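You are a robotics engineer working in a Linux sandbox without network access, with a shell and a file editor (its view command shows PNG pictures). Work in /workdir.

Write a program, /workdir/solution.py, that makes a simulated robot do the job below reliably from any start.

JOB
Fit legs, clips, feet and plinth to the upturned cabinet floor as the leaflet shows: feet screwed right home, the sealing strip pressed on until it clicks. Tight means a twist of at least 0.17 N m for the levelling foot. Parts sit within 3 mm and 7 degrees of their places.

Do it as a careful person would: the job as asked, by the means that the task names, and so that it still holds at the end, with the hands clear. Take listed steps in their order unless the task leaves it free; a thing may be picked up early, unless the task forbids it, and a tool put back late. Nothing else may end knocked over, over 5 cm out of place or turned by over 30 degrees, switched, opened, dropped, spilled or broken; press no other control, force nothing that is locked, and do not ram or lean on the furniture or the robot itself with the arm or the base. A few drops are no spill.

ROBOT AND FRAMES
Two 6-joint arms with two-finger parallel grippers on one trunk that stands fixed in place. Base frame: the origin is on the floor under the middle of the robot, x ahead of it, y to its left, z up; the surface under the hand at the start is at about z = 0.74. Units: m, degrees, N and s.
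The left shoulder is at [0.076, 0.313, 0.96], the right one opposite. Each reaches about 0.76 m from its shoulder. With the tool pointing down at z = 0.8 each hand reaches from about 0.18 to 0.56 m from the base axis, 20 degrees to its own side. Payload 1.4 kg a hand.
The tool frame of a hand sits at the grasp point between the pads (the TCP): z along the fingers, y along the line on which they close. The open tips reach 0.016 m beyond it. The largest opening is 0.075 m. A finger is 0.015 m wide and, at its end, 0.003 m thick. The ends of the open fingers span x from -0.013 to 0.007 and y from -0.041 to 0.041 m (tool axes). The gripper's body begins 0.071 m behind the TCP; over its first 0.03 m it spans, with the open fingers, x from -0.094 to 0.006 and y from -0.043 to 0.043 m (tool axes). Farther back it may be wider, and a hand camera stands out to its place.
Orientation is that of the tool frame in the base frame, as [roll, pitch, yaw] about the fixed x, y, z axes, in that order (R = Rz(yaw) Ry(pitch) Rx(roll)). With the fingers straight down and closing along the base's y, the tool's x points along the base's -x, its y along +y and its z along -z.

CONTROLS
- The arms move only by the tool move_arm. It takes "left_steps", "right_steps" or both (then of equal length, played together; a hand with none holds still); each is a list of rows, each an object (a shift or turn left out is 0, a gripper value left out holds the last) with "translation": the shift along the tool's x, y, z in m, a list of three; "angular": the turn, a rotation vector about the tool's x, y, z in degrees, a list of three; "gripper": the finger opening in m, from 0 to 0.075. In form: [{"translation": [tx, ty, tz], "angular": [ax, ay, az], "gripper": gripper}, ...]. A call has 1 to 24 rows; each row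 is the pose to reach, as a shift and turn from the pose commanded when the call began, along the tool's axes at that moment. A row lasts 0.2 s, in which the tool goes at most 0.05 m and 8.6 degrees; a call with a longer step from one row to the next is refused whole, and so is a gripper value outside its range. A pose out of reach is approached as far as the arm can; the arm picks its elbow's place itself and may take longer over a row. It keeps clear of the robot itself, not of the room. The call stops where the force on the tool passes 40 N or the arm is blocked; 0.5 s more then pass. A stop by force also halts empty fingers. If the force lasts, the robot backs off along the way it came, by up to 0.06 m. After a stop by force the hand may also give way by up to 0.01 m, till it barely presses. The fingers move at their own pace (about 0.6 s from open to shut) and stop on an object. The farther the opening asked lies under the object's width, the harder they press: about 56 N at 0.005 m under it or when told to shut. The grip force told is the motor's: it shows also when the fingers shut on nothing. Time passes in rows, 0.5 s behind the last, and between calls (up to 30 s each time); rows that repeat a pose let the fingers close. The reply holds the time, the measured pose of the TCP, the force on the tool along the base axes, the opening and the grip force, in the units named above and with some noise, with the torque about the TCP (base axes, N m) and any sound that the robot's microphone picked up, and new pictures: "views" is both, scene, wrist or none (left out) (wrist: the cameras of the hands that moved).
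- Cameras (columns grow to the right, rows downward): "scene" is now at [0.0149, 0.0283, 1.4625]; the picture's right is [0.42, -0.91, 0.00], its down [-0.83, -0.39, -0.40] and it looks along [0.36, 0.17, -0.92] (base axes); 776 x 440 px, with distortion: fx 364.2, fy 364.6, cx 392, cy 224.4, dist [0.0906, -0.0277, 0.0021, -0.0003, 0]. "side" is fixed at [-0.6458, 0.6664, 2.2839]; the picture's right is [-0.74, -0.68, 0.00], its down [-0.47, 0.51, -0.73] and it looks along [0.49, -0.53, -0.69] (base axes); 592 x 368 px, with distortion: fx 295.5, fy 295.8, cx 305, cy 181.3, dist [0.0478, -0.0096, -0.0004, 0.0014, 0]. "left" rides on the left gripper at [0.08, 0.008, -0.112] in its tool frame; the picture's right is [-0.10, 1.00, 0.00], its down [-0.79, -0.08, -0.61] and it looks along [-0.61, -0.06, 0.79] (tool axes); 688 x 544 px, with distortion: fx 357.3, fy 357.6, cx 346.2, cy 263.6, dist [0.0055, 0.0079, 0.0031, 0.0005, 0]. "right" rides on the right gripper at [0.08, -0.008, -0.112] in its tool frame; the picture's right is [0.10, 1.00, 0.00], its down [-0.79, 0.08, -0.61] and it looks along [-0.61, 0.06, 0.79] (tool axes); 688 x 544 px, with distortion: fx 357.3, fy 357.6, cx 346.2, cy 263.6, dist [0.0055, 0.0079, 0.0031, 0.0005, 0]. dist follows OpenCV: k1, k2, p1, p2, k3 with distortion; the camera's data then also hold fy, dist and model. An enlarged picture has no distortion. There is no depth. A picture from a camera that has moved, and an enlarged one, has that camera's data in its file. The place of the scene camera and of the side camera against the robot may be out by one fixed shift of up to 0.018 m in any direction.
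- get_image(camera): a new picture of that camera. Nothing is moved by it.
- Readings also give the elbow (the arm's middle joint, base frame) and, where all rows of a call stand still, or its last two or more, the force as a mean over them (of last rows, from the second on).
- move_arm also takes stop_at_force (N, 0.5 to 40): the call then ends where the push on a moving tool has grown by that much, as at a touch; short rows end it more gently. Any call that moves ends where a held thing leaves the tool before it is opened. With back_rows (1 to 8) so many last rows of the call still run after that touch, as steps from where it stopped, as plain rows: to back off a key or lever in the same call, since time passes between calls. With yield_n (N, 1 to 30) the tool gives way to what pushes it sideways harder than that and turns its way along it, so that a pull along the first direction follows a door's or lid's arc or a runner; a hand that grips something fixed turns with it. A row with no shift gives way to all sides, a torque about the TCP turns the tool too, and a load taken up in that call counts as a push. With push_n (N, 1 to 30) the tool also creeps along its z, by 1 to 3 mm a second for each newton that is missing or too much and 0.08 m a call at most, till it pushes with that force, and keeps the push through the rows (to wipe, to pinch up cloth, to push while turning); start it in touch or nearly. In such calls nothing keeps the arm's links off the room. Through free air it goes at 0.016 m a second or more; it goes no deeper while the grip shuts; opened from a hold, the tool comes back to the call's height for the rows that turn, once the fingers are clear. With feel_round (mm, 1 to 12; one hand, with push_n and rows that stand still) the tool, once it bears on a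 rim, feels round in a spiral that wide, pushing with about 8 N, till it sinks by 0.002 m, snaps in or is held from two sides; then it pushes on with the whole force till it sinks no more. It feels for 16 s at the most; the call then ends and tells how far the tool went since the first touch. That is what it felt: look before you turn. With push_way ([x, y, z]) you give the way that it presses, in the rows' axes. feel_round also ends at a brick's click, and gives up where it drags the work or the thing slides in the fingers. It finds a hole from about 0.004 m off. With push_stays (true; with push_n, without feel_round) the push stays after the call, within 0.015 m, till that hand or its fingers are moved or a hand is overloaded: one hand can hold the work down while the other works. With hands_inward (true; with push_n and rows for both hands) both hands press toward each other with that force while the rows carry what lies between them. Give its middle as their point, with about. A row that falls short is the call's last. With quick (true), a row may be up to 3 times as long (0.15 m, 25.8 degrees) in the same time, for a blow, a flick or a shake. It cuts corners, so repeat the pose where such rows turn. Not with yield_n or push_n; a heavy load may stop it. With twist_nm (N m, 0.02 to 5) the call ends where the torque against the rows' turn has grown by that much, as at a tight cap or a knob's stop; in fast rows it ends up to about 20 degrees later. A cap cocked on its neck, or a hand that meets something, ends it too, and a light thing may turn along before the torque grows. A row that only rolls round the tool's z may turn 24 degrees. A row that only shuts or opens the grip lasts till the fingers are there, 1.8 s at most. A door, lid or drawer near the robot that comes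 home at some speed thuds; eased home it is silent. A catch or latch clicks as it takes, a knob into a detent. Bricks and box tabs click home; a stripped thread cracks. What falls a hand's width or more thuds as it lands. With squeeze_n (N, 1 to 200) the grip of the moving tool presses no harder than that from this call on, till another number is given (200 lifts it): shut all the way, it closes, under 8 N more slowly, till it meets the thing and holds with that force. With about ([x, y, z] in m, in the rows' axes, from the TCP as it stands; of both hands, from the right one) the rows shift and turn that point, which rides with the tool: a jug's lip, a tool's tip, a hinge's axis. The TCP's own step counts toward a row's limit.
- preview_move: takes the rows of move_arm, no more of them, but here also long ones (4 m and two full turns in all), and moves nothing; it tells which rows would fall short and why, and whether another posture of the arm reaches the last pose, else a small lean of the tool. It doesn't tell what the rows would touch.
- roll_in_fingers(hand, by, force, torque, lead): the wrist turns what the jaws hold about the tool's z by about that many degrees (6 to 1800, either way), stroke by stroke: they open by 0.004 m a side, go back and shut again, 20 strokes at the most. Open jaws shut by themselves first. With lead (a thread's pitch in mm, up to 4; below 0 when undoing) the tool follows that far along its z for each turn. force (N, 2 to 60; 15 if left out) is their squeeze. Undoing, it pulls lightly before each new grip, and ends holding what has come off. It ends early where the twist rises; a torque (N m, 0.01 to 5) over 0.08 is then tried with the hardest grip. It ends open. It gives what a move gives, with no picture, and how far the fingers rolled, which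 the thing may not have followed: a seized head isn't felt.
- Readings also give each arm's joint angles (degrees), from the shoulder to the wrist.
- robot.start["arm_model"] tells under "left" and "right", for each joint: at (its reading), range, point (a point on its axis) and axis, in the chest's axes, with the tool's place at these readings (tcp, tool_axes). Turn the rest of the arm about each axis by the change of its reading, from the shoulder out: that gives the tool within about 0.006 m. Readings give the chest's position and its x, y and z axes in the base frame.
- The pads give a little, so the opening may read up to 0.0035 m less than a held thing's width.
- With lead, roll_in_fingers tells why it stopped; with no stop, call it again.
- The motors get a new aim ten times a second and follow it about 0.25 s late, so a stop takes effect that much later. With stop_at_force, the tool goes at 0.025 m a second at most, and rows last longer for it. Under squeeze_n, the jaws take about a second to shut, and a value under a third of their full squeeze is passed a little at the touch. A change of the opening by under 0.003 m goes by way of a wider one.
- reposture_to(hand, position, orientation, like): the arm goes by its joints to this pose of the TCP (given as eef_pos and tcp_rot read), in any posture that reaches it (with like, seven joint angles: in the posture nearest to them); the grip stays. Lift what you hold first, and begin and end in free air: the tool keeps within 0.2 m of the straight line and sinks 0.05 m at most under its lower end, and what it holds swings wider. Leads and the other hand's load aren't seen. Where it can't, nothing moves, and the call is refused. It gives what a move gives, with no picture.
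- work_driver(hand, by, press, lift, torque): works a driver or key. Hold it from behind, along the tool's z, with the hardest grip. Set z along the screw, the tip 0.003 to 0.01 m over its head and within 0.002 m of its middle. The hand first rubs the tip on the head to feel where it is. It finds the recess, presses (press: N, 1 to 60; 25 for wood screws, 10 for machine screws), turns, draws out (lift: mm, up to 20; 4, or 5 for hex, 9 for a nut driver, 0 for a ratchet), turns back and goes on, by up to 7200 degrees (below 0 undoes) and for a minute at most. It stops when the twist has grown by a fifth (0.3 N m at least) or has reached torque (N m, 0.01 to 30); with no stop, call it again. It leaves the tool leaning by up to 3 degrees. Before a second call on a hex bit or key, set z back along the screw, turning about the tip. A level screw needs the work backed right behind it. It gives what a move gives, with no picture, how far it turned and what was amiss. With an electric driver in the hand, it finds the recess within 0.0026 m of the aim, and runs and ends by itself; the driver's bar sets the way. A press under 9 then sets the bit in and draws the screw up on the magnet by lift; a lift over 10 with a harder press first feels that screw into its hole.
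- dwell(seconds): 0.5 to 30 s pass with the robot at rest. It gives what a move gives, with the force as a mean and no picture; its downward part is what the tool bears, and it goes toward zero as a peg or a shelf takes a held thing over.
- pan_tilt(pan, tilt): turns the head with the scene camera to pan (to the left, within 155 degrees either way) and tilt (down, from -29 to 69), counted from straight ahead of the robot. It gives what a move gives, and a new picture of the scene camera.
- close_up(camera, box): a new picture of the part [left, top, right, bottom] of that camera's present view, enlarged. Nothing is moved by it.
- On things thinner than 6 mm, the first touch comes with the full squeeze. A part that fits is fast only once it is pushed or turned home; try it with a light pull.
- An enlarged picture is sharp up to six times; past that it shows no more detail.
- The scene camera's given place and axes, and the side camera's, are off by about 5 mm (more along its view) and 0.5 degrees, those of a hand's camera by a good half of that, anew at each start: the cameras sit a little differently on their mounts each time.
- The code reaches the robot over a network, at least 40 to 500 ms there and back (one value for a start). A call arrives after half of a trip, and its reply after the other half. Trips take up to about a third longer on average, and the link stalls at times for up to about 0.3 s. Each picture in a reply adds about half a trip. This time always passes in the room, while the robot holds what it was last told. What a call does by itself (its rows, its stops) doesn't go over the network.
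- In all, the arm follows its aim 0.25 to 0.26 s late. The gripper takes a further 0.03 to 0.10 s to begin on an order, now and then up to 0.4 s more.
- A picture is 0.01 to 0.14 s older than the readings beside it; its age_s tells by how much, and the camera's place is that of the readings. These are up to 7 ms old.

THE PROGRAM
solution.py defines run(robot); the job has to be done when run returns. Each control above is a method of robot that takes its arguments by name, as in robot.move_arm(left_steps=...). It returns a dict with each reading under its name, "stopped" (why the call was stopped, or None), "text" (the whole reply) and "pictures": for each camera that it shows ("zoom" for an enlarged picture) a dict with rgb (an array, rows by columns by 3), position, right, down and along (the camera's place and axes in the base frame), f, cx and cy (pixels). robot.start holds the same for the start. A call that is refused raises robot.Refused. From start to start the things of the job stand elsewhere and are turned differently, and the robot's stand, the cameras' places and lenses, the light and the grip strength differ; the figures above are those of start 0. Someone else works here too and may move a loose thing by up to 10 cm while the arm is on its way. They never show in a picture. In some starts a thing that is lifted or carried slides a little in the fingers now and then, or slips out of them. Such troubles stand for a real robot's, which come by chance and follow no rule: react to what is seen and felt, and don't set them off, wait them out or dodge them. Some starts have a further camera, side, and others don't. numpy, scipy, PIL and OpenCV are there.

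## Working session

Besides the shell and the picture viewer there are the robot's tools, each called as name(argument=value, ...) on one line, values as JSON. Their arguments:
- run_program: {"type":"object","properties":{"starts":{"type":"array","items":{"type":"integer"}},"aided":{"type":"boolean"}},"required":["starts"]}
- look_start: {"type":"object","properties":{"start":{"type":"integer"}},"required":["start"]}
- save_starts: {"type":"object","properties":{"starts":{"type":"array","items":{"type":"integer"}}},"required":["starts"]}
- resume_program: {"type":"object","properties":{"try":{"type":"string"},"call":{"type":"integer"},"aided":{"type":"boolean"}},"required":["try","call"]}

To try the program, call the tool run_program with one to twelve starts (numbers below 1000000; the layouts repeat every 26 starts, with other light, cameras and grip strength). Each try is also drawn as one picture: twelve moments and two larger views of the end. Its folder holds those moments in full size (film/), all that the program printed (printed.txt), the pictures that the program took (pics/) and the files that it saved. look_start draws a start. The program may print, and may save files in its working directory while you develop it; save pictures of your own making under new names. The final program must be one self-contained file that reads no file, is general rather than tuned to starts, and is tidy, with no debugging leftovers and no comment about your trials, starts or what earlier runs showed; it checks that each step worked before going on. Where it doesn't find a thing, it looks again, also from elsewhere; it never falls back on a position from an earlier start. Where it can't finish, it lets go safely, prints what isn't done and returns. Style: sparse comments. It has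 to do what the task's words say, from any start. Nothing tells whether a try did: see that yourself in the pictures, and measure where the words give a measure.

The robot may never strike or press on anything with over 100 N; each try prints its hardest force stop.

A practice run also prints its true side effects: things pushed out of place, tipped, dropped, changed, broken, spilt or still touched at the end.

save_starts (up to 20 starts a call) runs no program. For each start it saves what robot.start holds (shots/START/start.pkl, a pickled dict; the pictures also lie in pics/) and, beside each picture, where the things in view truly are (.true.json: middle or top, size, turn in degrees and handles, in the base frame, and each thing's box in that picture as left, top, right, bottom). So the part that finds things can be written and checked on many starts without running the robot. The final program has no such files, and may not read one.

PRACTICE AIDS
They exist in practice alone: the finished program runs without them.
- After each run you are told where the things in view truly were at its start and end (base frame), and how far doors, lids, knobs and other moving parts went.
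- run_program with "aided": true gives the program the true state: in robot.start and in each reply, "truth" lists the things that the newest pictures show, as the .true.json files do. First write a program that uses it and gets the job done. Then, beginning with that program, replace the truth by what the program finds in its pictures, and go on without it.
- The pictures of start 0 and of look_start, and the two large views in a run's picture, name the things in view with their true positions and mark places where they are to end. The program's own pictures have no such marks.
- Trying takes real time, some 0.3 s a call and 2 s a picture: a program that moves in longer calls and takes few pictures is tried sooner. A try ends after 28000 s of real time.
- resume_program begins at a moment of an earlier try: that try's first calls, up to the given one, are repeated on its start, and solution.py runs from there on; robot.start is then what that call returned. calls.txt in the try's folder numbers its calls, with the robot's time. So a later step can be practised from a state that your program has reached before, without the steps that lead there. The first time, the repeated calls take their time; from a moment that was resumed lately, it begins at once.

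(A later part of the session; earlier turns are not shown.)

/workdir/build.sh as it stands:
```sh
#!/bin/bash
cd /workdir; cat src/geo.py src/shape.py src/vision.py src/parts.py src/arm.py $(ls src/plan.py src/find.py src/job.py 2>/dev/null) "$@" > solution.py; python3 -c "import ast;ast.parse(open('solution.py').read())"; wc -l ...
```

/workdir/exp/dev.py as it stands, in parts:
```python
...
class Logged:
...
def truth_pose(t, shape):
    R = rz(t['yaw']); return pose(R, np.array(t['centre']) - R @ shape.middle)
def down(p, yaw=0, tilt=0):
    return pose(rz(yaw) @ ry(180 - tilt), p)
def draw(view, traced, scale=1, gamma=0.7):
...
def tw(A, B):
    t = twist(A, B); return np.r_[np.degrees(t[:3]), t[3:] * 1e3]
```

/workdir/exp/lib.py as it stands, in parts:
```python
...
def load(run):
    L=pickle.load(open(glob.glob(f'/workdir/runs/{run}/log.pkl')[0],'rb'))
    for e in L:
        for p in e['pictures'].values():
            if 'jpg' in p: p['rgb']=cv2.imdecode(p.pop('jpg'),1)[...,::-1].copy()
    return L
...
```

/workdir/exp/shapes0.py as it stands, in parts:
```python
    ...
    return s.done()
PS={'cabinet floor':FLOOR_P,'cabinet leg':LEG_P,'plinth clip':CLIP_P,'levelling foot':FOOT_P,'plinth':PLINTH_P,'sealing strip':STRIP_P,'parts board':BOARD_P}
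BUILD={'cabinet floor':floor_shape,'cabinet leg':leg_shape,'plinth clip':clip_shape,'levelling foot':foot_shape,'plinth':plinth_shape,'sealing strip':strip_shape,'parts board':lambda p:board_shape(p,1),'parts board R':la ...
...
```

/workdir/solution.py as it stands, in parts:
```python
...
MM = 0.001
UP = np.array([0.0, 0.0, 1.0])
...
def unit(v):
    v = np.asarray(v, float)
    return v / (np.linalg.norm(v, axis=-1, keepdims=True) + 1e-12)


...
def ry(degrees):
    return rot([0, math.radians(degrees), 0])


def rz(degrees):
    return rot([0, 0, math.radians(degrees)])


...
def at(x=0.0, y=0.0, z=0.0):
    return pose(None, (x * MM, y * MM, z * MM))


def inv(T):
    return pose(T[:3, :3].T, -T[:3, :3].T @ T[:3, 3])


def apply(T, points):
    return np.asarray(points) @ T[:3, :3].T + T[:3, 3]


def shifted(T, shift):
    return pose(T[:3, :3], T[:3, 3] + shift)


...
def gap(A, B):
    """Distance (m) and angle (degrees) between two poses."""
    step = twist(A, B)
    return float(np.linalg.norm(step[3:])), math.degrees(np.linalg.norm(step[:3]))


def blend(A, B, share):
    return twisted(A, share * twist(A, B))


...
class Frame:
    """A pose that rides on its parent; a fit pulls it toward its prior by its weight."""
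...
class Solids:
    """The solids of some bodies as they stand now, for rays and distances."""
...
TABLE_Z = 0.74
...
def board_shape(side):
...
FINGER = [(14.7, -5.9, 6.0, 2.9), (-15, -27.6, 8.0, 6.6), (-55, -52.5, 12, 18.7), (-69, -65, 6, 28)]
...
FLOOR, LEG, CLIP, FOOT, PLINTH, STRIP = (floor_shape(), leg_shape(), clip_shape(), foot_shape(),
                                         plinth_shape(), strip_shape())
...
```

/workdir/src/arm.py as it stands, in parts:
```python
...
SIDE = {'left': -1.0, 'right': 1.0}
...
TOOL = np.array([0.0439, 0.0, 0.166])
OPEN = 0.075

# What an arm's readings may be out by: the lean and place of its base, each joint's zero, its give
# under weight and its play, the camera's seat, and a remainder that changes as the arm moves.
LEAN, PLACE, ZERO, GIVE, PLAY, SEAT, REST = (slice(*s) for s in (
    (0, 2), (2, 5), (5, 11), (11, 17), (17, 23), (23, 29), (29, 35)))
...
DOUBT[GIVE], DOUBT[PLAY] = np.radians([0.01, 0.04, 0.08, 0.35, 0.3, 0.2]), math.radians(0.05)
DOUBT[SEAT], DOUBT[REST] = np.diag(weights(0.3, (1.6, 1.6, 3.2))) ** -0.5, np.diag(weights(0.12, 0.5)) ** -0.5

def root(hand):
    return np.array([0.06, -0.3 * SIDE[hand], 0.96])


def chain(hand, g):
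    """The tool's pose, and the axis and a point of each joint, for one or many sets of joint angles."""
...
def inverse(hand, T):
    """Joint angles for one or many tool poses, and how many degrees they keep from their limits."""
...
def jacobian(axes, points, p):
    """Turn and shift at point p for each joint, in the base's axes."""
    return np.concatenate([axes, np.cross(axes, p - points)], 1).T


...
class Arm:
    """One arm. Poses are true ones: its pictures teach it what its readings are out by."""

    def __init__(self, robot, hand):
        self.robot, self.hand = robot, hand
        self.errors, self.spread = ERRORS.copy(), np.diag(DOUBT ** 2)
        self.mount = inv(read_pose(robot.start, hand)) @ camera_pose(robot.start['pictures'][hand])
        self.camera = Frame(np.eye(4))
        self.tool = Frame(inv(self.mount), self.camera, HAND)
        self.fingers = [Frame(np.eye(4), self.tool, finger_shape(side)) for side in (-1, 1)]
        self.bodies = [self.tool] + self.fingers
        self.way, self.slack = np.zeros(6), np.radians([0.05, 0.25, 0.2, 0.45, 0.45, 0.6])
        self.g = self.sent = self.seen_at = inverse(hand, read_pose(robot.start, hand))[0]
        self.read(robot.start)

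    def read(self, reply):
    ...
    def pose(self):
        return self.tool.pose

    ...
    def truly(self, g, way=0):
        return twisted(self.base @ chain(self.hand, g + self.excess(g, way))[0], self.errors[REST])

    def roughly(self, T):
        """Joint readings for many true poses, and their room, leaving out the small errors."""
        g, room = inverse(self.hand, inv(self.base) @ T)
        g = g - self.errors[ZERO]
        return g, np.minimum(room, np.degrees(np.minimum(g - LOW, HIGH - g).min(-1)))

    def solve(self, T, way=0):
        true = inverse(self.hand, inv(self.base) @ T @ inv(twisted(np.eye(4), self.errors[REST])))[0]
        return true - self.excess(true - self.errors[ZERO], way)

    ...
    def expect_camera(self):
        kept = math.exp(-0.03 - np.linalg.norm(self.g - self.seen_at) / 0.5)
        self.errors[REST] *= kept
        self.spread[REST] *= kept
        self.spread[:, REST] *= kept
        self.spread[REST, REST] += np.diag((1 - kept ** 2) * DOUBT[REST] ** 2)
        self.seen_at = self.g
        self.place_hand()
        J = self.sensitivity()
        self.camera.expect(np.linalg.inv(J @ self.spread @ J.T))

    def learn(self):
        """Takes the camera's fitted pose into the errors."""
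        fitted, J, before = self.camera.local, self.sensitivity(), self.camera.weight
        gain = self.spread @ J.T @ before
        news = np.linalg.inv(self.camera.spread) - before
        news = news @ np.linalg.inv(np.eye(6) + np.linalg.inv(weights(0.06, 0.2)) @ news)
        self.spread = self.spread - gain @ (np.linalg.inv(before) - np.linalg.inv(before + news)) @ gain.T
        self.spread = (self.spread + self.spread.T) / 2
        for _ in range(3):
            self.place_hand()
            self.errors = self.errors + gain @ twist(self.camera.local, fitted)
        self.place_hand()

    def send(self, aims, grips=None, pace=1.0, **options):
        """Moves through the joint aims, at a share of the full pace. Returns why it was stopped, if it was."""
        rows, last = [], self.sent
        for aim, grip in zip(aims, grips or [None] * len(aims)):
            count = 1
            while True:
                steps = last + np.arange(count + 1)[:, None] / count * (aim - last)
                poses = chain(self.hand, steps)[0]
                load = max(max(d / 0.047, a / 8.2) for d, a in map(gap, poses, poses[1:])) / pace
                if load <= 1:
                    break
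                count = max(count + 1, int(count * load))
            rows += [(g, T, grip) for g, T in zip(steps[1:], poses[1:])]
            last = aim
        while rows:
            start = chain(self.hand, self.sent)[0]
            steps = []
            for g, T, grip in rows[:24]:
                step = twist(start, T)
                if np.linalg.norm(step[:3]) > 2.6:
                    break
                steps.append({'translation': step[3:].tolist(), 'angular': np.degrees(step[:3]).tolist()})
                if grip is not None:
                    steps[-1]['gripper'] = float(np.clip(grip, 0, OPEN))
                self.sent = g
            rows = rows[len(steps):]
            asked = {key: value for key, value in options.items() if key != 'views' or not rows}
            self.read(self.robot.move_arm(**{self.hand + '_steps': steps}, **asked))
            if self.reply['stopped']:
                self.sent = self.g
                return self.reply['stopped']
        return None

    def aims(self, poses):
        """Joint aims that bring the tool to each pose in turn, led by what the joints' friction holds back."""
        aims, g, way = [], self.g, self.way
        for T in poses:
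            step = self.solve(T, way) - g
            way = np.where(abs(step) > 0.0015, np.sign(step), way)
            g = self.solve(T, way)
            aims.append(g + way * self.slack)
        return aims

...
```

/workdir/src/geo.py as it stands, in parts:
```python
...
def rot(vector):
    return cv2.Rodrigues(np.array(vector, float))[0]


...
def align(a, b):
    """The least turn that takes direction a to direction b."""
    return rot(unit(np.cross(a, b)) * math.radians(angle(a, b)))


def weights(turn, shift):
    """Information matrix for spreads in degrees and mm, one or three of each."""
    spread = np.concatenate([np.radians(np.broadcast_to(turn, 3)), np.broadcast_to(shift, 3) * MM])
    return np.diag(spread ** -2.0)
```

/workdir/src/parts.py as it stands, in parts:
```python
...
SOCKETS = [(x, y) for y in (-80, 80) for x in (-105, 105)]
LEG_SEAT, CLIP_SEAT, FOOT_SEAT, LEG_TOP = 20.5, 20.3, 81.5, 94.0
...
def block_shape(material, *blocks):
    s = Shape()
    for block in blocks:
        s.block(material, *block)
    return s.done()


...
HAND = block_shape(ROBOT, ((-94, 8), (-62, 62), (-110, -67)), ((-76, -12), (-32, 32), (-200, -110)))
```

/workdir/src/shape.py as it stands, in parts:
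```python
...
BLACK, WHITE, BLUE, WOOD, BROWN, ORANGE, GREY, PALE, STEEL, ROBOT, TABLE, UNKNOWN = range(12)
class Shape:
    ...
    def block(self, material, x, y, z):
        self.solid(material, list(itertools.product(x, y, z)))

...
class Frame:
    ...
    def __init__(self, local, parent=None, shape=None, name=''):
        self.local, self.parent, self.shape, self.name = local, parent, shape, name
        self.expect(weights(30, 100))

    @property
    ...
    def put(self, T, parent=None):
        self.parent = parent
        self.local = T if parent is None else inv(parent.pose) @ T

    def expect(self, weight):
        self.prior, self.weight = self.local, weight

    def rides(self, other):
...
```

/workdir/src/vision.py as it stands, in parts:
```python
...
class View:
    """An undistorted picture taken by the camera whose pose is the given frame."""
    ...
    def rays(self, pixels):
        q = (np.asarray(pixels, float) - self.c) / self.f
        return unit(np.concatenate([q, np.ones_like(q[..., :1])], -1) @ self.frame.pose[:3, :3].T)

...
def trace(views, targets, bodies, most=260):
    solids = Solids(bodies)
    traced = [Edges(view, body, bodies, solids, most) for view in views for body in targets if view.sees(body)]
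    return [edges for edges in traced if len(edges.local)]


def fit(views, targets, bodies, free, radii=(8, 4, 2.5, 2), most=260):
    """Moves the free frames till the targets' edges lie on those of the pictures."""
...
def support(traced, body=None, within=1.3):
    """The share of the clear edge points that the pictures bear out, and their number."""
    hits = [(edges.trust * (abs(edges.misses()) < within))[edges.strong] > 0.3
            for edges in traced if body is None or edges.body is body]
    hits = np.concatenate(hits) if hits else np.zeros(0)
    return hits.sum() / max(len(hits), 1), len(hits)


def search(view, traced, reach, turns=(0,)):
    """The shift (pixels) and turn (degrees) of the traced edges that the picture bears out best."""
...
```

```bash
cd /workdir && head -45 runs/009_start7/printed.txt | cut -c1-140
```

```text
hold1 2.7 [ 0.12 -0.2   0.42] [-0.  -0.1 -0.5]
hold1 4.0 [ 0.22 -0.2   0.52] [-0.  -0.1 -0.5]
hold1 5.3 [ 0.22 -0.2   0.52] [-0.  -0.1 -0.5]
hold1 6.7 [ 0.32 -0.2   0.62] [-0.  -0.1 -0.5]
hold1 7.9 [ 0.32 -0.2   0.62] [-0.  -0.1 -0.5]
hold1 9.2 [ 0.42 -0.2   0.62] [-0.  -0.1 -0.5]
hold5 11.3 [ 0.42 -0.2   0.62] [-0.  -0.1 -0.5]
hold5 13.3 [ 0.52 -0.2   0.72] [-0.  -0.1 -0.5]
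hold5 15.4 [ 0.52 -0.2   0.72] [-0.  -0.1 -0.5]
hold5 17.4 [ 0.62 -0.2   0.72] [-0.  -0.1 -0.5]
hold5 19.5 [ 0.62 -0.2   0.62] [-0.  -0.1 -0.5]
0.2 20.8 [ 0.62 -0.2   0.82] [-0.  -0.1 -0.5]
0.2 22.0 [ 0.62 -0.2   1.02] [-0.  -0.1 -0.5]
0.2 23.3 [ 0.62 -0.2   1.22] [-0.  -0.1 -0.5]
0.2 24.6 [ 0.52 -0.9   1.32] [-0.  -0.1 -0.5]
0.2 25.9 [ 0.62 -1.1   1.32] [-0.  -0.1 -0.5]
0.2 27.1 [ 0.52 -0.6   1.42] [-0.  -0.1 -0.4]
0.2 28.4 [-0.38 -0.1   0.42] [ 0.   0.2 -0.3]
0.2 29.7 [-0.48 -0.1   0.52] [ 0.   0.2 -0.3]
0.2 30.9 [-0.48 -0.1   0.62] [ 0.   0.2 -0.3]
0.2 32.2 [-1.78 -0.6  -0.48] [ 0.   0.6 -0.4]
2 33.4 [-1.68 -0.9   0.52] [ 0.   0.5 -0.4]
2 34.6 [-1.58 -0.2  -0.08] [ 0.   0.6 -0.3]
2 35.9 [-2.08 -0.4  -0.78] [ 0.   0.7 -0.3]
2 37.1 [-1.38 -0.6   0.02] [ 0.   0.6 -0.4]
2 38.4 [-1.88 -1.    0.12] [ 0.   0.7 -0.4]
2 39.6 [-1.58 -0.8  -0.48] [ 0.   0.7 -0.4]
2 41.1 [-1.28 -0.3  -0.58] [ 0.   0.7 -0.3]
2 42.3 [-1.68 -1.2  -0.48] [ 0.   0.7 -0.4]
2 43.5 [-1.18 -1.    0.02] [ 0.   0.7 -0.4]
2 44.9 [-1.28 -0.8  -0.08] [ 0.   0.7 -0.4]
2h 46.7 [-1.48 -0.3  -0.78] [ 0.   0.7 -0.3]
2h 48.6 [-2.08 -0.7  -0.28] [ 0.   0.7 -0.4]
2h 50.5 [-2.08 -0.9  -0.68] [ 0.   0.8 -0.4]
2h 52.3 [-1.48 -0.5   0.22] [ 0.   0.6 -0.4]
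2h 54.1 [-1.78 -1.    0.12] [ 0.   0.6 -0.4]
2h 56.0 [-1.28 -0.8   0.72] [ 0.   0.6 -0.4]
10/10 59.1 [-2.18 -0.5   0.42] [ 0.   0.7 -0.4]
10/10 62.2 [-1.68 -0.4   1.02] [ 0.   0.5 -0.3]
10/10 65.3 [-0.98 -1.    2.22] [ 0.   0.3 -0.4]
10/10 68.3 [-1.98 -0.4   1.92] [ 0.   0.4 -0.3]
10/10 71.5 [-1.68 -0.6   2.52] [ 0.   0.3 -0.4]
10/10 74.5 [-1.18  0.1   2.42] [ 0.   0.3 -0.3]
stop 76.0 [-2.08 -0.2   1.92] [ 0.   0.3 -0.3]
stop 77.4 [-1.48 -0.2   2.12] [ 0.   0.4 -0.3]
```

```bash
cd /workdir && python3 - <<'E'
import re
s=open('src/arm.py').read()
a=s.index('    def aims(self, poses):')
s=s[:a]+'''    def anchor(self):
        """Makes the robot's commanded pose a known one again. Needs free air."""
        T = chain(self.hand, self.g)[0]
        angles = Rotation.from_matrix(T[:3, :3]).as_euler('xyz', degrees=True)
        try:
            reply = self.robot.reposture_to(hand=self.hand, position=T[:3, 3].tolist(), orientation=angles.tolist(),
                                            like=self.reply[self.hand + '_joint angles'])
        except self.robot.Refused:
            return
        self.sent = self.goal = self.g
        self.trim, self.adrift = np.zeros(6), False
        self.read(reply)

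    def aims(self, goals):
        """Joint aims for these joint goals, led by what the joints' friction holds back."""
        aims, turned = [], self.goal
        for g in goals:
            moving = abs(g - turned) > 0.0026
            self.lead = np.where(moving, np.sign(g - turned), self.lead)
            turned = np.where(moving | (self.lead * (g - turned) > 0), g, turned)
            aims.append(g + self.lead * (SLACK - self.errors[PLAY]) + self.trim)
        self.goal = turned
        return aims

    def follow(self, poses, grip=None, rest=1, **options):
        aims = self.aims([self.solve(T) for T in poses])
        return self.send(aims + aims[-1:] * rest, grip, **options)

    def line(self, T, step=0.012, **options):
        start = self.truly(self.goal)
        distance, turn = gap(start, T)
        count = int(max(distance / step, turn / (step * 250))) + 1
        return self.follow([blend(start, T, (i + 1) / count) for i in range(count)], **options)

    def correct(self, T, point, share=0.75):
        """Trims the three big joints by the miss of a point of the tool. Returns the miss."""
        spot = apply(self.pose, point)
        miss = apply(T, point) - spot
        J = jacobian(*chain(self.hand, self.g)[1:], spot)[3:, :3]
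        self.trim[:3] = np.clip(self.trim[:3] + share * np.linalg.solve(J.T @ J + 0.001 * np.eye(3), J.T @ miss),
                                -0.02, 0.02)
        return miss

    def press(self, T, force, point=(0, 0, 0), **options):
        """Holds the pose while a point of the tool pushes with this force on what stops it."""
        aim = self.aims([self.solve(T)])[0]
        give = jacobian(*chain(self.hand, aim)[1:], apply(T, point))[3:].T @ force / STIFFNESS
        return self.send([aim + give * share for share in (0.3, 0.6, 0.85, 1, 1)], **options)

    def grip(self, width, **options):
        return self.send([self.sent] * 2, width, **options)
'''
s=s.replace('''        self.way, self.slack = np.zeros(6), np.radians([0.05, 0.25, 0.2, 0.45, 0.45, 0.6])
        self.g = self.sent = self.seen_at = inverse''','''        self.way, self.lead, self.trim, self.adrift = np.zeros(6), np.zeros(6), np.zeros(6), True
        self.g = self.goal = self.sent = self.seen_at = inverse''')
s=s.replace('''OPEN = 0.075
''','''OPEN = 0.075
SLACK = np.radians([0.04, 0.15, 0.12, 0.45, 0.35, 0.55])
STIFFNESS = np.array([350, 350, 450, 33, 33, 33])
''')
s=s.replace('''    def send(self, aims, grips=None, pace=1.0, **options):''','''    def send(self, aims, grip=None, pace=1.0, **options):''')
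s=s.replace('''        for aim, grip in zip(aims, grips or [None] * len(aims)):
''','''        for aim in aims:
''')
s=s.replace('''            rows += [(g, T, grip) for g, T in zip(steps[1:], poses[1:])]''','''            rows += zip(steps[1:], poses[1:])''')
s=s.replace('''            for g, T, grip in rows[:24]:''','''            for g, T in rows[:24]:''')
s=s.replace('''                self.sent = self.g
                return self.reply['stopped']''','''                self.sent = self.goal = self.g
                self.trim, self.adrift = np.zeros(6), True
                return self.reply['stopped']''')
open('src/arm.py','w').write(s)
E
cat > src/plan.py <<'E'


# ---------------------------------------------------------------- grasps and paths

def hand_probe():
    """Points on the hand: place (mm), the finger they ride on, how far open, and the room they need (mm)."""
    rows = []
    heights, *outline = np.array(FINGER[::-1]).T
    for z in (14.7, 7, -3, -15, -28, -42, -55, -69):
        a, b, thick = (np.interp(z, heights, part) for part in outline)
        for x, side in itertools.product(np.linspace(a, b, int((b - a) / (7 - z / 8)) + 2), (-1, 1)):
            need = max(0, -z / 10)
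            rows += [(x, 0, z, side, 0, need), (x, side * min(thick, 3 + 3 * (x - a)), z, side, 1, need)]
    for x, y in itertools.product(np.linspace(-94, 8, 6), np.linspace(-1, 1, 5)):
        rows += [(x, 45 * y, -69, 0, 0, 8), (x, 62 * y, -102, 0, 0, 10)]
    for z, t in itertools.product((-125, -160, -195), np.arange(6) * math.pi / 3):
        rows.append((-44 + 36 * math.cos(t), 36 * math.sin(t), z, 0, 0, 12))
    rows += [(x, y, z, 0, 0, 8) for x, y, z in itertools.product((64, 98), (-22, 0, 22), (-96, -130))]
    rows += [(x, 0, -118, 0, 0, 10) for x in (20, 42)]
    return np.array(rows, float)


PROBE = hand_probe()
NEED = PROBE[:, 5] * MM
PLAY_ROOM = 0.012


def hand_points(width, opening):
    """The probe's points in the tool's frame, for fingers that sweep between two widths."""
    width, opening = np.asarray(width)[..., None], np.asarray(opening)[..., None]
    return PROBE[:, :3] * MM + (PROBE[:, 3] * np.where(PROBE[:, 4], opening, width) / 2)[..., None] * [0, 1, 0]


def carried(poses, points):
    return points @ np.swapaxes(poses[..., :3, :3], -1, -2) + poses[..., None, :3, 3]


def surface(shape, step=0.012):
    """Points along the edges of a shape, and across it."""
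    points = np.concatenate([shape.lines[:, :3], shape.corners, shape.centres])
    return points[np.unique((points / step).round(), axis=0, return_index=True)[1]]


class Grasps:
    """Ways to hold a part: the tool's pose in the part's frame, the width between the pads, and a cost."""

    def __init__(self, shape, rows):
        poses = np.array([pose(rz(turn) @ ry(180 - tilt), np.array(spot) * MM) @ at(z=-depth)
                          for spot, turn, tilt, depth, _, _ in rows])
        widths, costs = np.array([row[4:] for row in rows], float).T * [[MM], [1]]
        points = carried(poses, hand_points(widths + 0.002, widths + 0.002))
        room = Solids([Frame(np.eye(4), None, shape)]).distance(points.reshape(-1, 3), 0.01).reshape(len(rows), -1)
        good = (room > np.where(PROBE[:, 3], 0, 0.004)).all(1)
        self.poses, self.widths, self.costs = poses[good], widths[good], costs[good]


def all_grasps():
    turns, tilts = range(0, 360, 15), range(-180, 180, 15)
    every = itertools.product
    leg = [((0, 0, 66), turn, tilt, depth, 27.8, depth / 12 + (tilt / 70) ** 2)
           for turn, tilt, depth in every(turns, tilts, (1, 8)) if abs(tilt) <= (135 if depth > 1 else 60)]
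    clip = [((0, -5.65 * (turn % 180 == 0), z), turn, tilt, 7, 40 + 11.3 * (turn % 180 == 0),
             (turn % 180 == 0) + abs(z - 10) / 5 + (math.sin(math.radians(tilt)) / 0.8) ** 2)
            for turn, tilt, z in every(range(0, 360, 90), range(-180, 180, 10), (6, 8, 10, 12, 14))]
    foot = [((0, 0, 24), turn, tilt, 3, 49, (min(abs(tilt), 90) / 70) ** 2) for turn, tilt in every(turns, tilts)]
    foot += [((0, 0, 10), turn, tilt, 8, 36.1, 1) for turn, tilt in every(turns, tilts) if abs(tilt) >= 135]
    plinth = [((x, -8, z), turn, tilt, 0, 16, (x / 45) ** 2 + (math.sin(math.radians(tilt)) / 0.8) ** 2)
              for turn, tilt, x, z in every((0, 180), tilts, range(-135, 136, 15), (14, 86))
              if (abs(tilt) <= 90) == (z > 50)]
    strip = [((x, 0, z), turn, tilt, 9, 22.6, (x / 70) ** 2 + abs(z - 7) / 4 + (math.sin(math.radians(tilt)) / 0.8) ** 2)
             for turn, tilt, x, z in every((0, 180), tilts, range(-100, 101, 25), (5, 7, 9))]
    return {shape: Grasps(shape, rows)
            for shape, rows in ((LEG, leg), (CLIP, clip), (FOOT, foot), (PLINTH, plinth), (STRIP, strip))}


class Terrain:
    """The height of all that stands on the table, also widened by each of several margins."""

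    CELL, CORNER, SIZE = 0.002, np.array([-0.2, -0.75]), np.array([560, 880])
    MARGINS = np.array([0, 1, 2, 3, 5, 7, 10, 14]) * CELL

    def __init__(self, bodies):
        height = np.full(self.SIZE, TABLE_Z, np.float32)
        for body in bodies:
            T = body.pose
            for planes, (_, corners) in zip(body.shape.planes @ inv(T), body.shape.solids):
                cells = self.cells(apply(T, corners))
                (x0, y0), (x1, y1) = cells.min(0), cells.max(0) + 1
                x, y = (self.CORNER[i] + self.CELL * np.arange(a, b) for i, (a, b) in enumerate(((x0, x1), (y0, y1))))
                top, bottom = 9.0, -9.0
                for a, b, c, d in planes[planes[:, :3].any(1)]:
                    level = (0.0004 - d - a * x[:, None] - b * y) / (c if abs(c) > 1e-6 else 1e-6)
                    top, bottom = (top, np.maximum(bottom, level)) if c < -1e-6 else (np.minimum(top, level), bottom)
                np.maximum(height[x0:x1, y0:y1], np.where(top > bottom, top, 0), out=height[x0:x1, y0:y1])
        layers = [height]
        for step in range(1, 15):
            height = cv2.dilate(height, cv2.getStructuringElement(cv2.MORPH_RECT if step % 2 else cv2.MORPH_CROSS, (3, 3)))
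            if np.isclose(self.MARGINS, step * self.CELL).any():
                layers.append(height)
        self.layers = np.stack(layers, -1)

    def cells(self, points):
        return np.clip(np.rint((points[..., :2] - self.CORNER) / self.CELL).astype(int), 0, self.SIZE - 1)

    def height(self, points, layer=0):
        cells = self.cells(points)
        return self.layers[cells[..., 0], cells[..., 1], layer]

    def room(self, points, need):
        """The least level room round each set of points beyond what they need; below 0 where they touch."""
        free = (self.height(points, slice(None)) < (points[..., 2] - need - 0.0015)[..., None]).sum(-1)
        return (np.append(-0.004, self.MARGINS)[free] - need).min(-1)


def way_out(poses):
    """The direction in which the open hand leaves a grasp: upward between the pads' planes, or backward."""
    closing = poses[..., :3, 1]
    up = UP - closing * closing[..., 2:]
    return unit(np.where(abs(closing[..., 2:]) < 0.5, up, -poses[..., :3, 2]))


def pose_costs(arm, poses, widths, terrain, rise=0.04):
    """How awkward each tool pose is for the arm; infinite where it is out of reach or touches something."""
    out = way_out(poses)
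    raised = poses.copy()
    raised[:, :3, 3] += rise * out
    g, room = arm.roughly(poses)
    room = np.minimum(room, arm.roughly(raised)[1] + 2)
    costs = np.where(room > 3, 12 / np.maximum(room, 3) + (g[:, 4] / 1.2) ** 2, np.inf)
    some = np.flatnonzero(room > 3)
    for chunk in np.array_split(some, len(some) // 400 + 1):
        points = carried(poses[chunk], hand_points(widths[chunk], widths[chunk] + PLAY_ROOM))
        free = terrain.room(points, NEED)
        slanted = np.flatnonzero((out[chunk, 2] < 0.98) & (free > 0))
        for share in (0.4, 1.0):
            moved = points[slanted] + share * rise * out[chunk][slanted, None]
            free[slanted] = np.minimum(free[slanted], terrain.room(moved, NEED))
        costs[chunk] += np.where(free > 0, 0.008 / np.maximum(free, 0.001), np.inf)
    return costs


def find_path(arm, goal, terrain, load=None, opening=OPEN):
    """Joint goals that lead to the goal clear of the terrain, and how deep the best way still cuts in."""
    points, start = hand_points(opening, opening)[::2], arm.goal
    if load is not None:
        points = np.concatenate([points, apply(load.local, surface(load.shape))])

    def cut(path):
        steps = np.concatenate([np.linspace(a, b, int(abs(b - a).max() / 0.05) + 2) for a, b in zip(path, path[1:])])
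        poses, _, joints = chain(arm.hand, steps + arm.errors[ZERO])
        spots = carried(arm.base @ poses, points)
        links = np.concatenate([joints[:, 2:5], (joints[:, 2:3] + joints[:, 3:4]) / 2], 1) - 0.04 * UP
        depth = np.maximum((terrain.height(spots, 4) + 0.01 - spots[..., 2]).max(1),
                           (terrain.height(links, 7) - links[..., 2]).max(1))
        close = np.maximum((terrain.height(spots, 7) + 0.025 - spots[..., 2]).max(1), 0)
        hard = np.maximum((terrain.height(spots, 1) - spots[..., 2]).max(1), 0)
        return (300 * np.clip(depth, 0, 0.03).sum() + 6 * np.minimum(close, 0.03).sum() + 20 * (hard > 0).sum()
                + np.maximum(spots[..., 2].min(1) - 0.92, 0).sum() * (load is not None)), hard.max()

    def raised(g, rise, back):
        T = chain(arm.hand, g)[0]
        higher, room = inverse(arm.hand, shifted(T, rise * UP - back * unit((T[:3, 3] - root(arm.hand)) * [1, 1, 0])))
        return higher if room > 1 else g - [0, 2.2 * rise, 0, 0, 0, 0]

    paths = [[start, goal]]
    for rise, back in ((0.04, 0), (0.08, 0), (0.08, 0.06), (0.14, 0.03), (0.2, 0.08)):
        first, last = raised(start, rise, back), raised(goal, rise, back)
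        paths += [[start, first, goal], [start, last, goal], [start, first, last, goal],
                  [start, raised((start + goal) / 2, rise, back), goal],
                  [start, first, raised((start + goal) / 2, rise + 0.04, back + 0.03), last, goal]]
    lengths = [np.linalg.norm(np.diff(path, axis=0) * [1.5, 1.5, 1.5, 0.7, 0.7, 0.5], axis=1).sum() for path in paths]
    best = (np.inf, 0, None)
    for i in np.argsort(lengths):
        if lengths[i] < best[0]:
            cost, depth = cut(paths[i])
            best = min(best, (lengths[i] + cost, depth, i))
    return paths[best[2]][1:], best[1]
E
./build.sh exp/dev.py; python3 - <<'E'
exec(open('/workdir/solution.py').read())
import pickle,json
class R: start=pickle.load(open('/workdir/shots/0/start.pkl','rb'))
t=time.time(); G=all_grasps(); print(time.time()-t,len(PROBE),[len(g.poses) for g in G.values()])
th=json.load(open('/workdir/shots/0/pics/000_scene.true.json')); print(str(th)[:300])
A=Arm(R,'left')
B=[Frame(pose(rz(-88),[.352,.265,.74]),None,FLOOR),Frame(pose(rz(-89),[.321,.581,.74]),None,board_shape(1))]
t=time.time(); T=Terrain(B); print(time.time()-t)
t=time.time(); P=B[0].pose@at(105,80,20.5); c=pose_costs(A,P@G[LEG].poses,G[LEG].widths,T); print(time.time()-t,np.isfinite(c).sum(),c.min())
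t=time.time(); print(find_path(A,A.solve(down([.45,.1,.82],30)),T),time.time()-t)
E
```

```text
1067 solution.py
0.4130539894104004 264 [600, 720, 648, 328, 896]
{'time_s': 0.0, 'things': [{'name': 'cabinet floor', 'centre': [0.352, 0.265, 0.759], 'size': [0.3, 0.27, 0.038], 'yaw': -88.0, 'tilt': 0, 'foot_top_z': [0.74, 0.778], 'box': [264, 109, 443, 260]}, {'name': 'cabinet leg', 'centre': [0.529, 0.561, 0.787], 'size': [0.036, 0.036, 0.094], 'yaw': 120.0, 
0.018633365631103516
0.00592494010925293 212 0.7176394916808987
([array([-0.39,  0.86,  1.22,  1.05,  0.  , -0.92])], np.float64(0.0)) 0.00429987907409668
```

```bash
cd /workdir && python3 - <<'E'
s=open('src/geo.py').read()
s+='''

def spreads(turn, shift, T=np.eye(4)):
    """Covariance, in the axes of pose T, of a turn and a shift with these spreads along the outer axes."""
    R = T[:3, :3].T
    carry = np.block([[R, np.zeros((3, 3))], [R @ np.cross(np.eye(3), T[:3, 3]).T, R]])
    return carry @ np.linalg.inv(weights(turn, shift)) @ carry.T
'''
open('src/geo.py','w').write(s)
s=open('src/shape.py').read()
s=s.replace('''        self.expect(weights(30, 100))
''','''        self.spread = spreads(10, 20)
        self.expect()
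''').replace('''    def expect(self, weight):
        self.prior, self.weight = self.local, weight
''','''    def expect(self, spread=None):
        self.spread = self.spread if spread is None else spread
        self.prior, self.weight = self.local, np.linalg.inv(self.spread)

    def doubt(self, turn, shift):
        self.spread = self.spread + spreads(turn, shift)
''')
open('src/shape.py','w').write(s)
s=open('src/arm.py').read()
s=s.replace("self.camera.expect(np.linalg.inv(J @ self.spread @ J.T))","self.camera.expect(J @ self.spread @ J.T)")
s=s.replace("np.linalg.inv(weights(0.06, 0.2))","spreads(0.06, 0.2)")
s=s.replace("np.diag(weights(0.3, (1.6, 1.6, 3.2))) ** -0.5, np.diag(weights(0.12, 0.5)) ** -0.5","np.diag(spreads(0.3, (1.6, 1.6, 3.2))) ** 0.5, np.diag(spreads(0.12, 0.5)) ** 0.5")
s=s.replace("self.bodies = [self.tool] + self.fingers","self.bodies, self.load = [self.tool] + self.fingers, None")
open('src/arm.py','w').write(s)
E
cat > exp/e6.py <<'E'
TABLE_SHAPE = block_shape(TABLE, ((0, 1200), (-600, 900), (-30, 0)))
NAMES = {'cabinet leg': LEG, 'plinth clip': CLIP, 'levelling foot': FOOT, 'plinth': PLINTH, 'sealing strip': STRIP}
PARK = {'left': down([0.12, 0.58, 1.0], 75), 'right': down([0.27, -0.34, 1.0], -10)}
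class Bench:
    def __init__(s, robot):
        s.robot = robot; s.arms = {h: Arm(robot, h) for h in SIDE}; s.grasps = all_grasps(); s.n = 0
        s.table = Frame(at(z=740), None, TABLE_SHAPE); s.parts = []; s.boards = []; s.fitted = []
        for t in robot.start['truth']:
            if t['name'] == 'cabinet floor': s.floor = Frame(truth_pose(t, FLOOR), None, FLOOR); s.floor.expect(spreads((.01, .01, .05), (.1, .1, .01)))
            elif t['name'] == 'parts board':
                sh = board_shape(1 if t['centre'][1] > 0.2 else -1); s.boards.append(Frame(truth_pose(t, sh), None, sh)); s.boards[-1].expect(spreads((.05, .05, .5), (1, 1, .1)))
            elif t['name'] in NAMES:
                sh = NAMES[t['name']]; p = Frame(truth_pose(t, sh), None, sh); p.t = t; p.expect(spreads(3, 2)); s.parts.append(p)
        x0, y0 = s.floor.pose[:2, 3] / MM
        s.fixed = [Frame(np.eye(4), None, block_shape(UNKNOWN, ((x0 + 180, x0 + 380), (y0 - 220, y0 + 240), (740, 800)), ((x0 + 220, x0 + 380), (y0 - 220, y0 + 240), (740, 1010)), ((-200, 135), (-400, 400), (740, 895))))]
    def things(s): return [s.floor] + s.boards + s.parts + s.fixed
    def terrain(s, *without): return Terrain([b for b in s.things() if b not in without])
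    def look(s, arm, parts=(), tag=''):
        pic = arm.reply.get('pictures', {}).get(arm.hand)
        if pic is None: arm.send([arm.sent], views='wrist'); pic = arm.reply['pictures'][arm.hand]
        arm.reply = {**arm.reply, 'pictures': {}}
        arm.expect_camera(); v = View(pic, arm.camera)
        bodies = [s.table] + s.things() + arm.bodies; anchors = [s.floor] + s.boards
        for b in anchors: b.doubt((.001, .001, .03), (.1, .1, .001)); b.expect()
        sd = math.sqrt(np.trace(arm.camera.spread[:3, :3])) * 357
        if sd > 5:
            tr = trace([v], anchors, bodies); sft, turn, mid = search(v, tr, min(60, 3 * sd + 10), (-6, -3, 0, 3, 6)); r0, r1 = v.rays(mid), v.rays(mid + sft); C = arm.camera.pose
            arm.camera.local = pose(rot(-r0 * math.radians(turn)) @ align(r1, r0) @ C[:3, :3], C[:3, 3])
        tr = fit([v], anchors, bodies, [arm.camera] + anchors, (12, 8, 5, 3, 2) if sd > 5 else (6, 3, 2), 400)
        print(' look', tag, 'sd %.1f' % sd, 'sup %.2f %d' % support(tr), 'cam', tw(arm.camera.prior, arm.camera.local), 'floor', tw(s.floor.prior, s.floor.local)[2:5])
        arm.learn()
        for p in parts:
            p.expect(); t2 = fit([v], [p], bodies, [p], (10, 6, 4, 2.5, 2)); tr += t2
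            print('   part sup %.2f %d' % support(t2), tw(p.prior, p.local), 'sd', np.sqrt(np.diag(p.spread)) * [57, 57, 57, 1e3, 1e3, 1e3]); p.doubt(.3, .3)
        s.n += 1; cv2.imwrite('d%03d_%s.jpg' % (s.n, tag), draw(v, tr)[..., ::-1])
    def travel(s, arm, T, grip=None, **kw):
        path, depth = find_path(arm, arm.solve(T), s.terrain(arm.load), arm.load, arm.width if grip is None else grip)
        if depth > 0: print('path cuts', depth)
        arm.trim[:] = 0; aims = arm.aims(path)
        st = arm.send(aims + aims[-1:] * 2, grip, **kw)
        if st: print('STOP', st)
    def park(s, arm): s.travel(arm, PARK[arm.hand])
    def settle(s, arm, T, point, tol=0.0006):
        for k in range(4):
            miss = apply(T, point) - apply(arm.pose, point); print('   settle', miss * 1e3)
            if np.linalg.norm(miss[:2]) < tol and abs(miss[2]) < 0.0012: break
            arm.correct(T, point); arm.follow([T])
    def choose(s, part, goals, hands=SIDE, extra=None):
        G = s.grasps[part.shape]; ter = s.terrain(part); best = (np.inf,)
        for h in hands:
            arm = s.arms[h]; c = pose_costs(arm, part.pose @ G.poses, G.widths, ter) + G.costs
            for k, goal in enumerate(goals):
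                d = c + pose_costs(arm, goal @ G.poses, G.widths, ter); i = d.argmin(); best = min(best, (d[i], h, i, k))
        return best
    def pick(s, arm, part, i):
        G = s.grasps[part.shape]; w = G.widths[i]
        T = part.pose @ G.poses[i]; s.travel(arm, shifted(T, 0.05 * UP), OPEN, views='wrist'); s.look(arm, [part], 'pre')
        T = part.pose @ G.poses[i]
        arm.line(shifted(T, 0.02 * UP), grip=w + PLAY_ROOM); arm.correct(T=shifted(T, 0.02 * UP), point=np.zeros(3)); arm.line(T, 0.007)
        print('  at', tw(T, arm.pose), arm.force); arm.grip(0.0); print('  width %.1f force %.1f' % (arm.width * 1e3, arm.grip_force), arm.force)
        part.parent, part.local = arm.tool, inv(G.poses[i]); part.spread = spreads((1.5, 4, 1.5), (2.5, 1, 2.5), part.local); arm.load = part
        st = arm.line(shifted(T, 0.045 * UP), 0.008); print('  lifted', arm.width, arm.force, st)
    def hover(s, arm, goal, up, point):
        part = arm.load
        s.travel(arm, shifted(goal, (up + 0.015) * UP) @ inv(part.local), views='wrist'); s.look(arm, [part], 'held')
        print('  held rel', tw(goal, part.pose))
        T = shifted(goal, (up + 0.003) * UP) @ inv(part.local); arm.line(T, 0.005); s.settle(arm, T, apply(part.local, point)); s.look(arm, [part], 'near')
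        T = shifted(goal, up * UP) @ inv(part.local); arm.correct(shifted(T, 0.003 * UP), apply(part.local, point), 0.0); arm.line(T, 0.005); s.settle(arm, T, apply(part.local, point))
    def show(s, arm, goal, tag):
        t = arm.reply['text']; snd = [l for l in t.split('\n') if not l.startswith(('t:', 'left', 'right', 'chest', 'head'))]
        print('  ', tag, tw(goal, arm.load.pose), 'F', arm.force, 'M', arm.moment, 'w %.1f' % (arm.width * 1e3), snd)
    def lower(s, arm, goal, zs):
        for z in zs:
            st = arm.line(shifted(goal, z * MM * UP) @ inv(arm.load.local), 0.003); s.show(arm, goal, z)
            if st or arm.force[2] > 24: break
    def release(s, arm, w=None):
        part = arm.load; part.put(part.pose); arm.load = None
        arm.trim[:] = 0; T = arm.pose; arm.follow([T]); arm.grip(min(OPEN, arm.width + 0.016)); arm.line(shifted(T, 0.06 * UP), views='wrist')
        if arm.adrift: arm.anchor()
        part.spread = spreads(2, 2); s.look(arm, [part], 'after')
    def truth(s, shape):
        th = s.robot.get_image(camera='scene')['truth']
        print('  truth', [(t['name'], (apply(inv(s.floor.pose), t['centre']) * 1e3).round(0), t['yaw'], t['tilt']) for t in th if (NAMES.get(t['name']) is shape or t['name'] == 'cabinet floor') and abs(apply(inv(s.floor.pose), t['centre'])[0]) < 0.14])
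    def save(s, name):
        import io
        f = open(name + '.pkl', 'wb'); P = pickle.Pickler(f); known = {id(v): k for k, v in KNOWN(s.robot).items()}
        P.persistent_id = lambda o: known.get(id(o)) or (('class', o.__name__) if isinstance(o, type) and o.__name__ in ('Frame', 'Arm', 'Shape') else None)
        P.dump({k: v for k, v in s.__dict__.items() if k != 'grasps'}); f.close(); print('SAVED', name, 'call', s.robot.n)
def KNOWN(robot): return dict(robot=robot, LEG=LEG, CLIP=CLIP, FOOT=FOOT, PLINTH=PLINTH, STRIP=STRIP, FLOOR=FLOOR, HAND=HAND)
def restore(robot, path):
    U = pickle.Unpickler(open(path, 'rb')); U.persistent_load = lambda k: globals()[k[1]] if isinstance(k, tuple) else KNOWN(robot)[k]
    b = Bench.__new__(Bench); b.__dict__.update(U.load()); b.grasps = all_grasps(); return b
def start(robot):
    b = Bench(robot)
    for a in b.arms.values(): a.anchor()
    b.park(b.arms['left']); c = b.floor.pose[:3, 3]
    for h in ('right', 'left'):
        a = b.arms[h]; sg = -SIDE[h]
        for d, yaw, tilt in (([-0.12, 0.2 * sg, 0.24], -30 * sg, 30), ([-0.1, 0.1 * sg, 0.17], 10 * sg, 5), ([-0.05, 0.17 * sg, 0.15], -80 * sg, 10)):
            T = down(c + d, yaw, tilt)
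            if a.roughly(T)[1] < 5: print('skip'); continue
            b.travel(a, T, views='wrist'); b.look(a, [], 'cal')
        if h == 'right': b.park(a)
    return b
def fetch(b, shape, goals):
    opts = [(b.choose(p, goals), p) for p in b.parts if p.shape is shape and p not in b.fitted and p.t['tilt'] < 6]
    (c, h, i, k), p = min(opts, key=lambda o: o[0][0]); arm = b.arms[h]
    print('FETCH', p.t['name'], c, h, 'grasp', b.grasps[shape].poses[i][:3, 2:].T)
    for o in b.arms.values():
        if o is not arm and gap(o.pose, PARK[o.hand])[0] > 0.05: b.park(o)
    b.pick(arm, p, i); b.fitted.append(p)
    return arm, p, goals[k]
def run(robot):
    robot = Logged(robot); b = start(robot)
    for x, y in SOCKETS[:2]:
        arm, p, goal = fetch(b, LEG, [b.floor.pose @ at(x, y, LEG_SEAT) @ pose(rz(90 * k)) for k in range(4)])
        b.hover(arm, goal, 0.020, np.zeros(3)); b.lower(arm, goal, (15, 12, 8, 4, 1, -1, -3, -5, -7, -9))
        b.release(arm); print('  final', tw(goal, p.pose)); b.truth(LEG)
    b.save('legs')
    for x, y in SOCKETS[:2]:
        arm, p, goal = fetch(b, CLIP, [b.floor.pose @ at(x, y, LEG_SEAT + CLIP_SEAT)])
        b.hover(arm, goal, 0.077, np.zeros(3)); b.lower(arm, goal, (66, 56, 40, 28, 22, 16, 10, 4, 1, -1, -3, -5, -7))
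        b.release(arm); print('  final', tw(goal, p.pose)); b.truth(CLIP)
    b.save('clips')
E
./build.sh exp/dev.py exp/e6.py
```

```text
1203 solution.py
```

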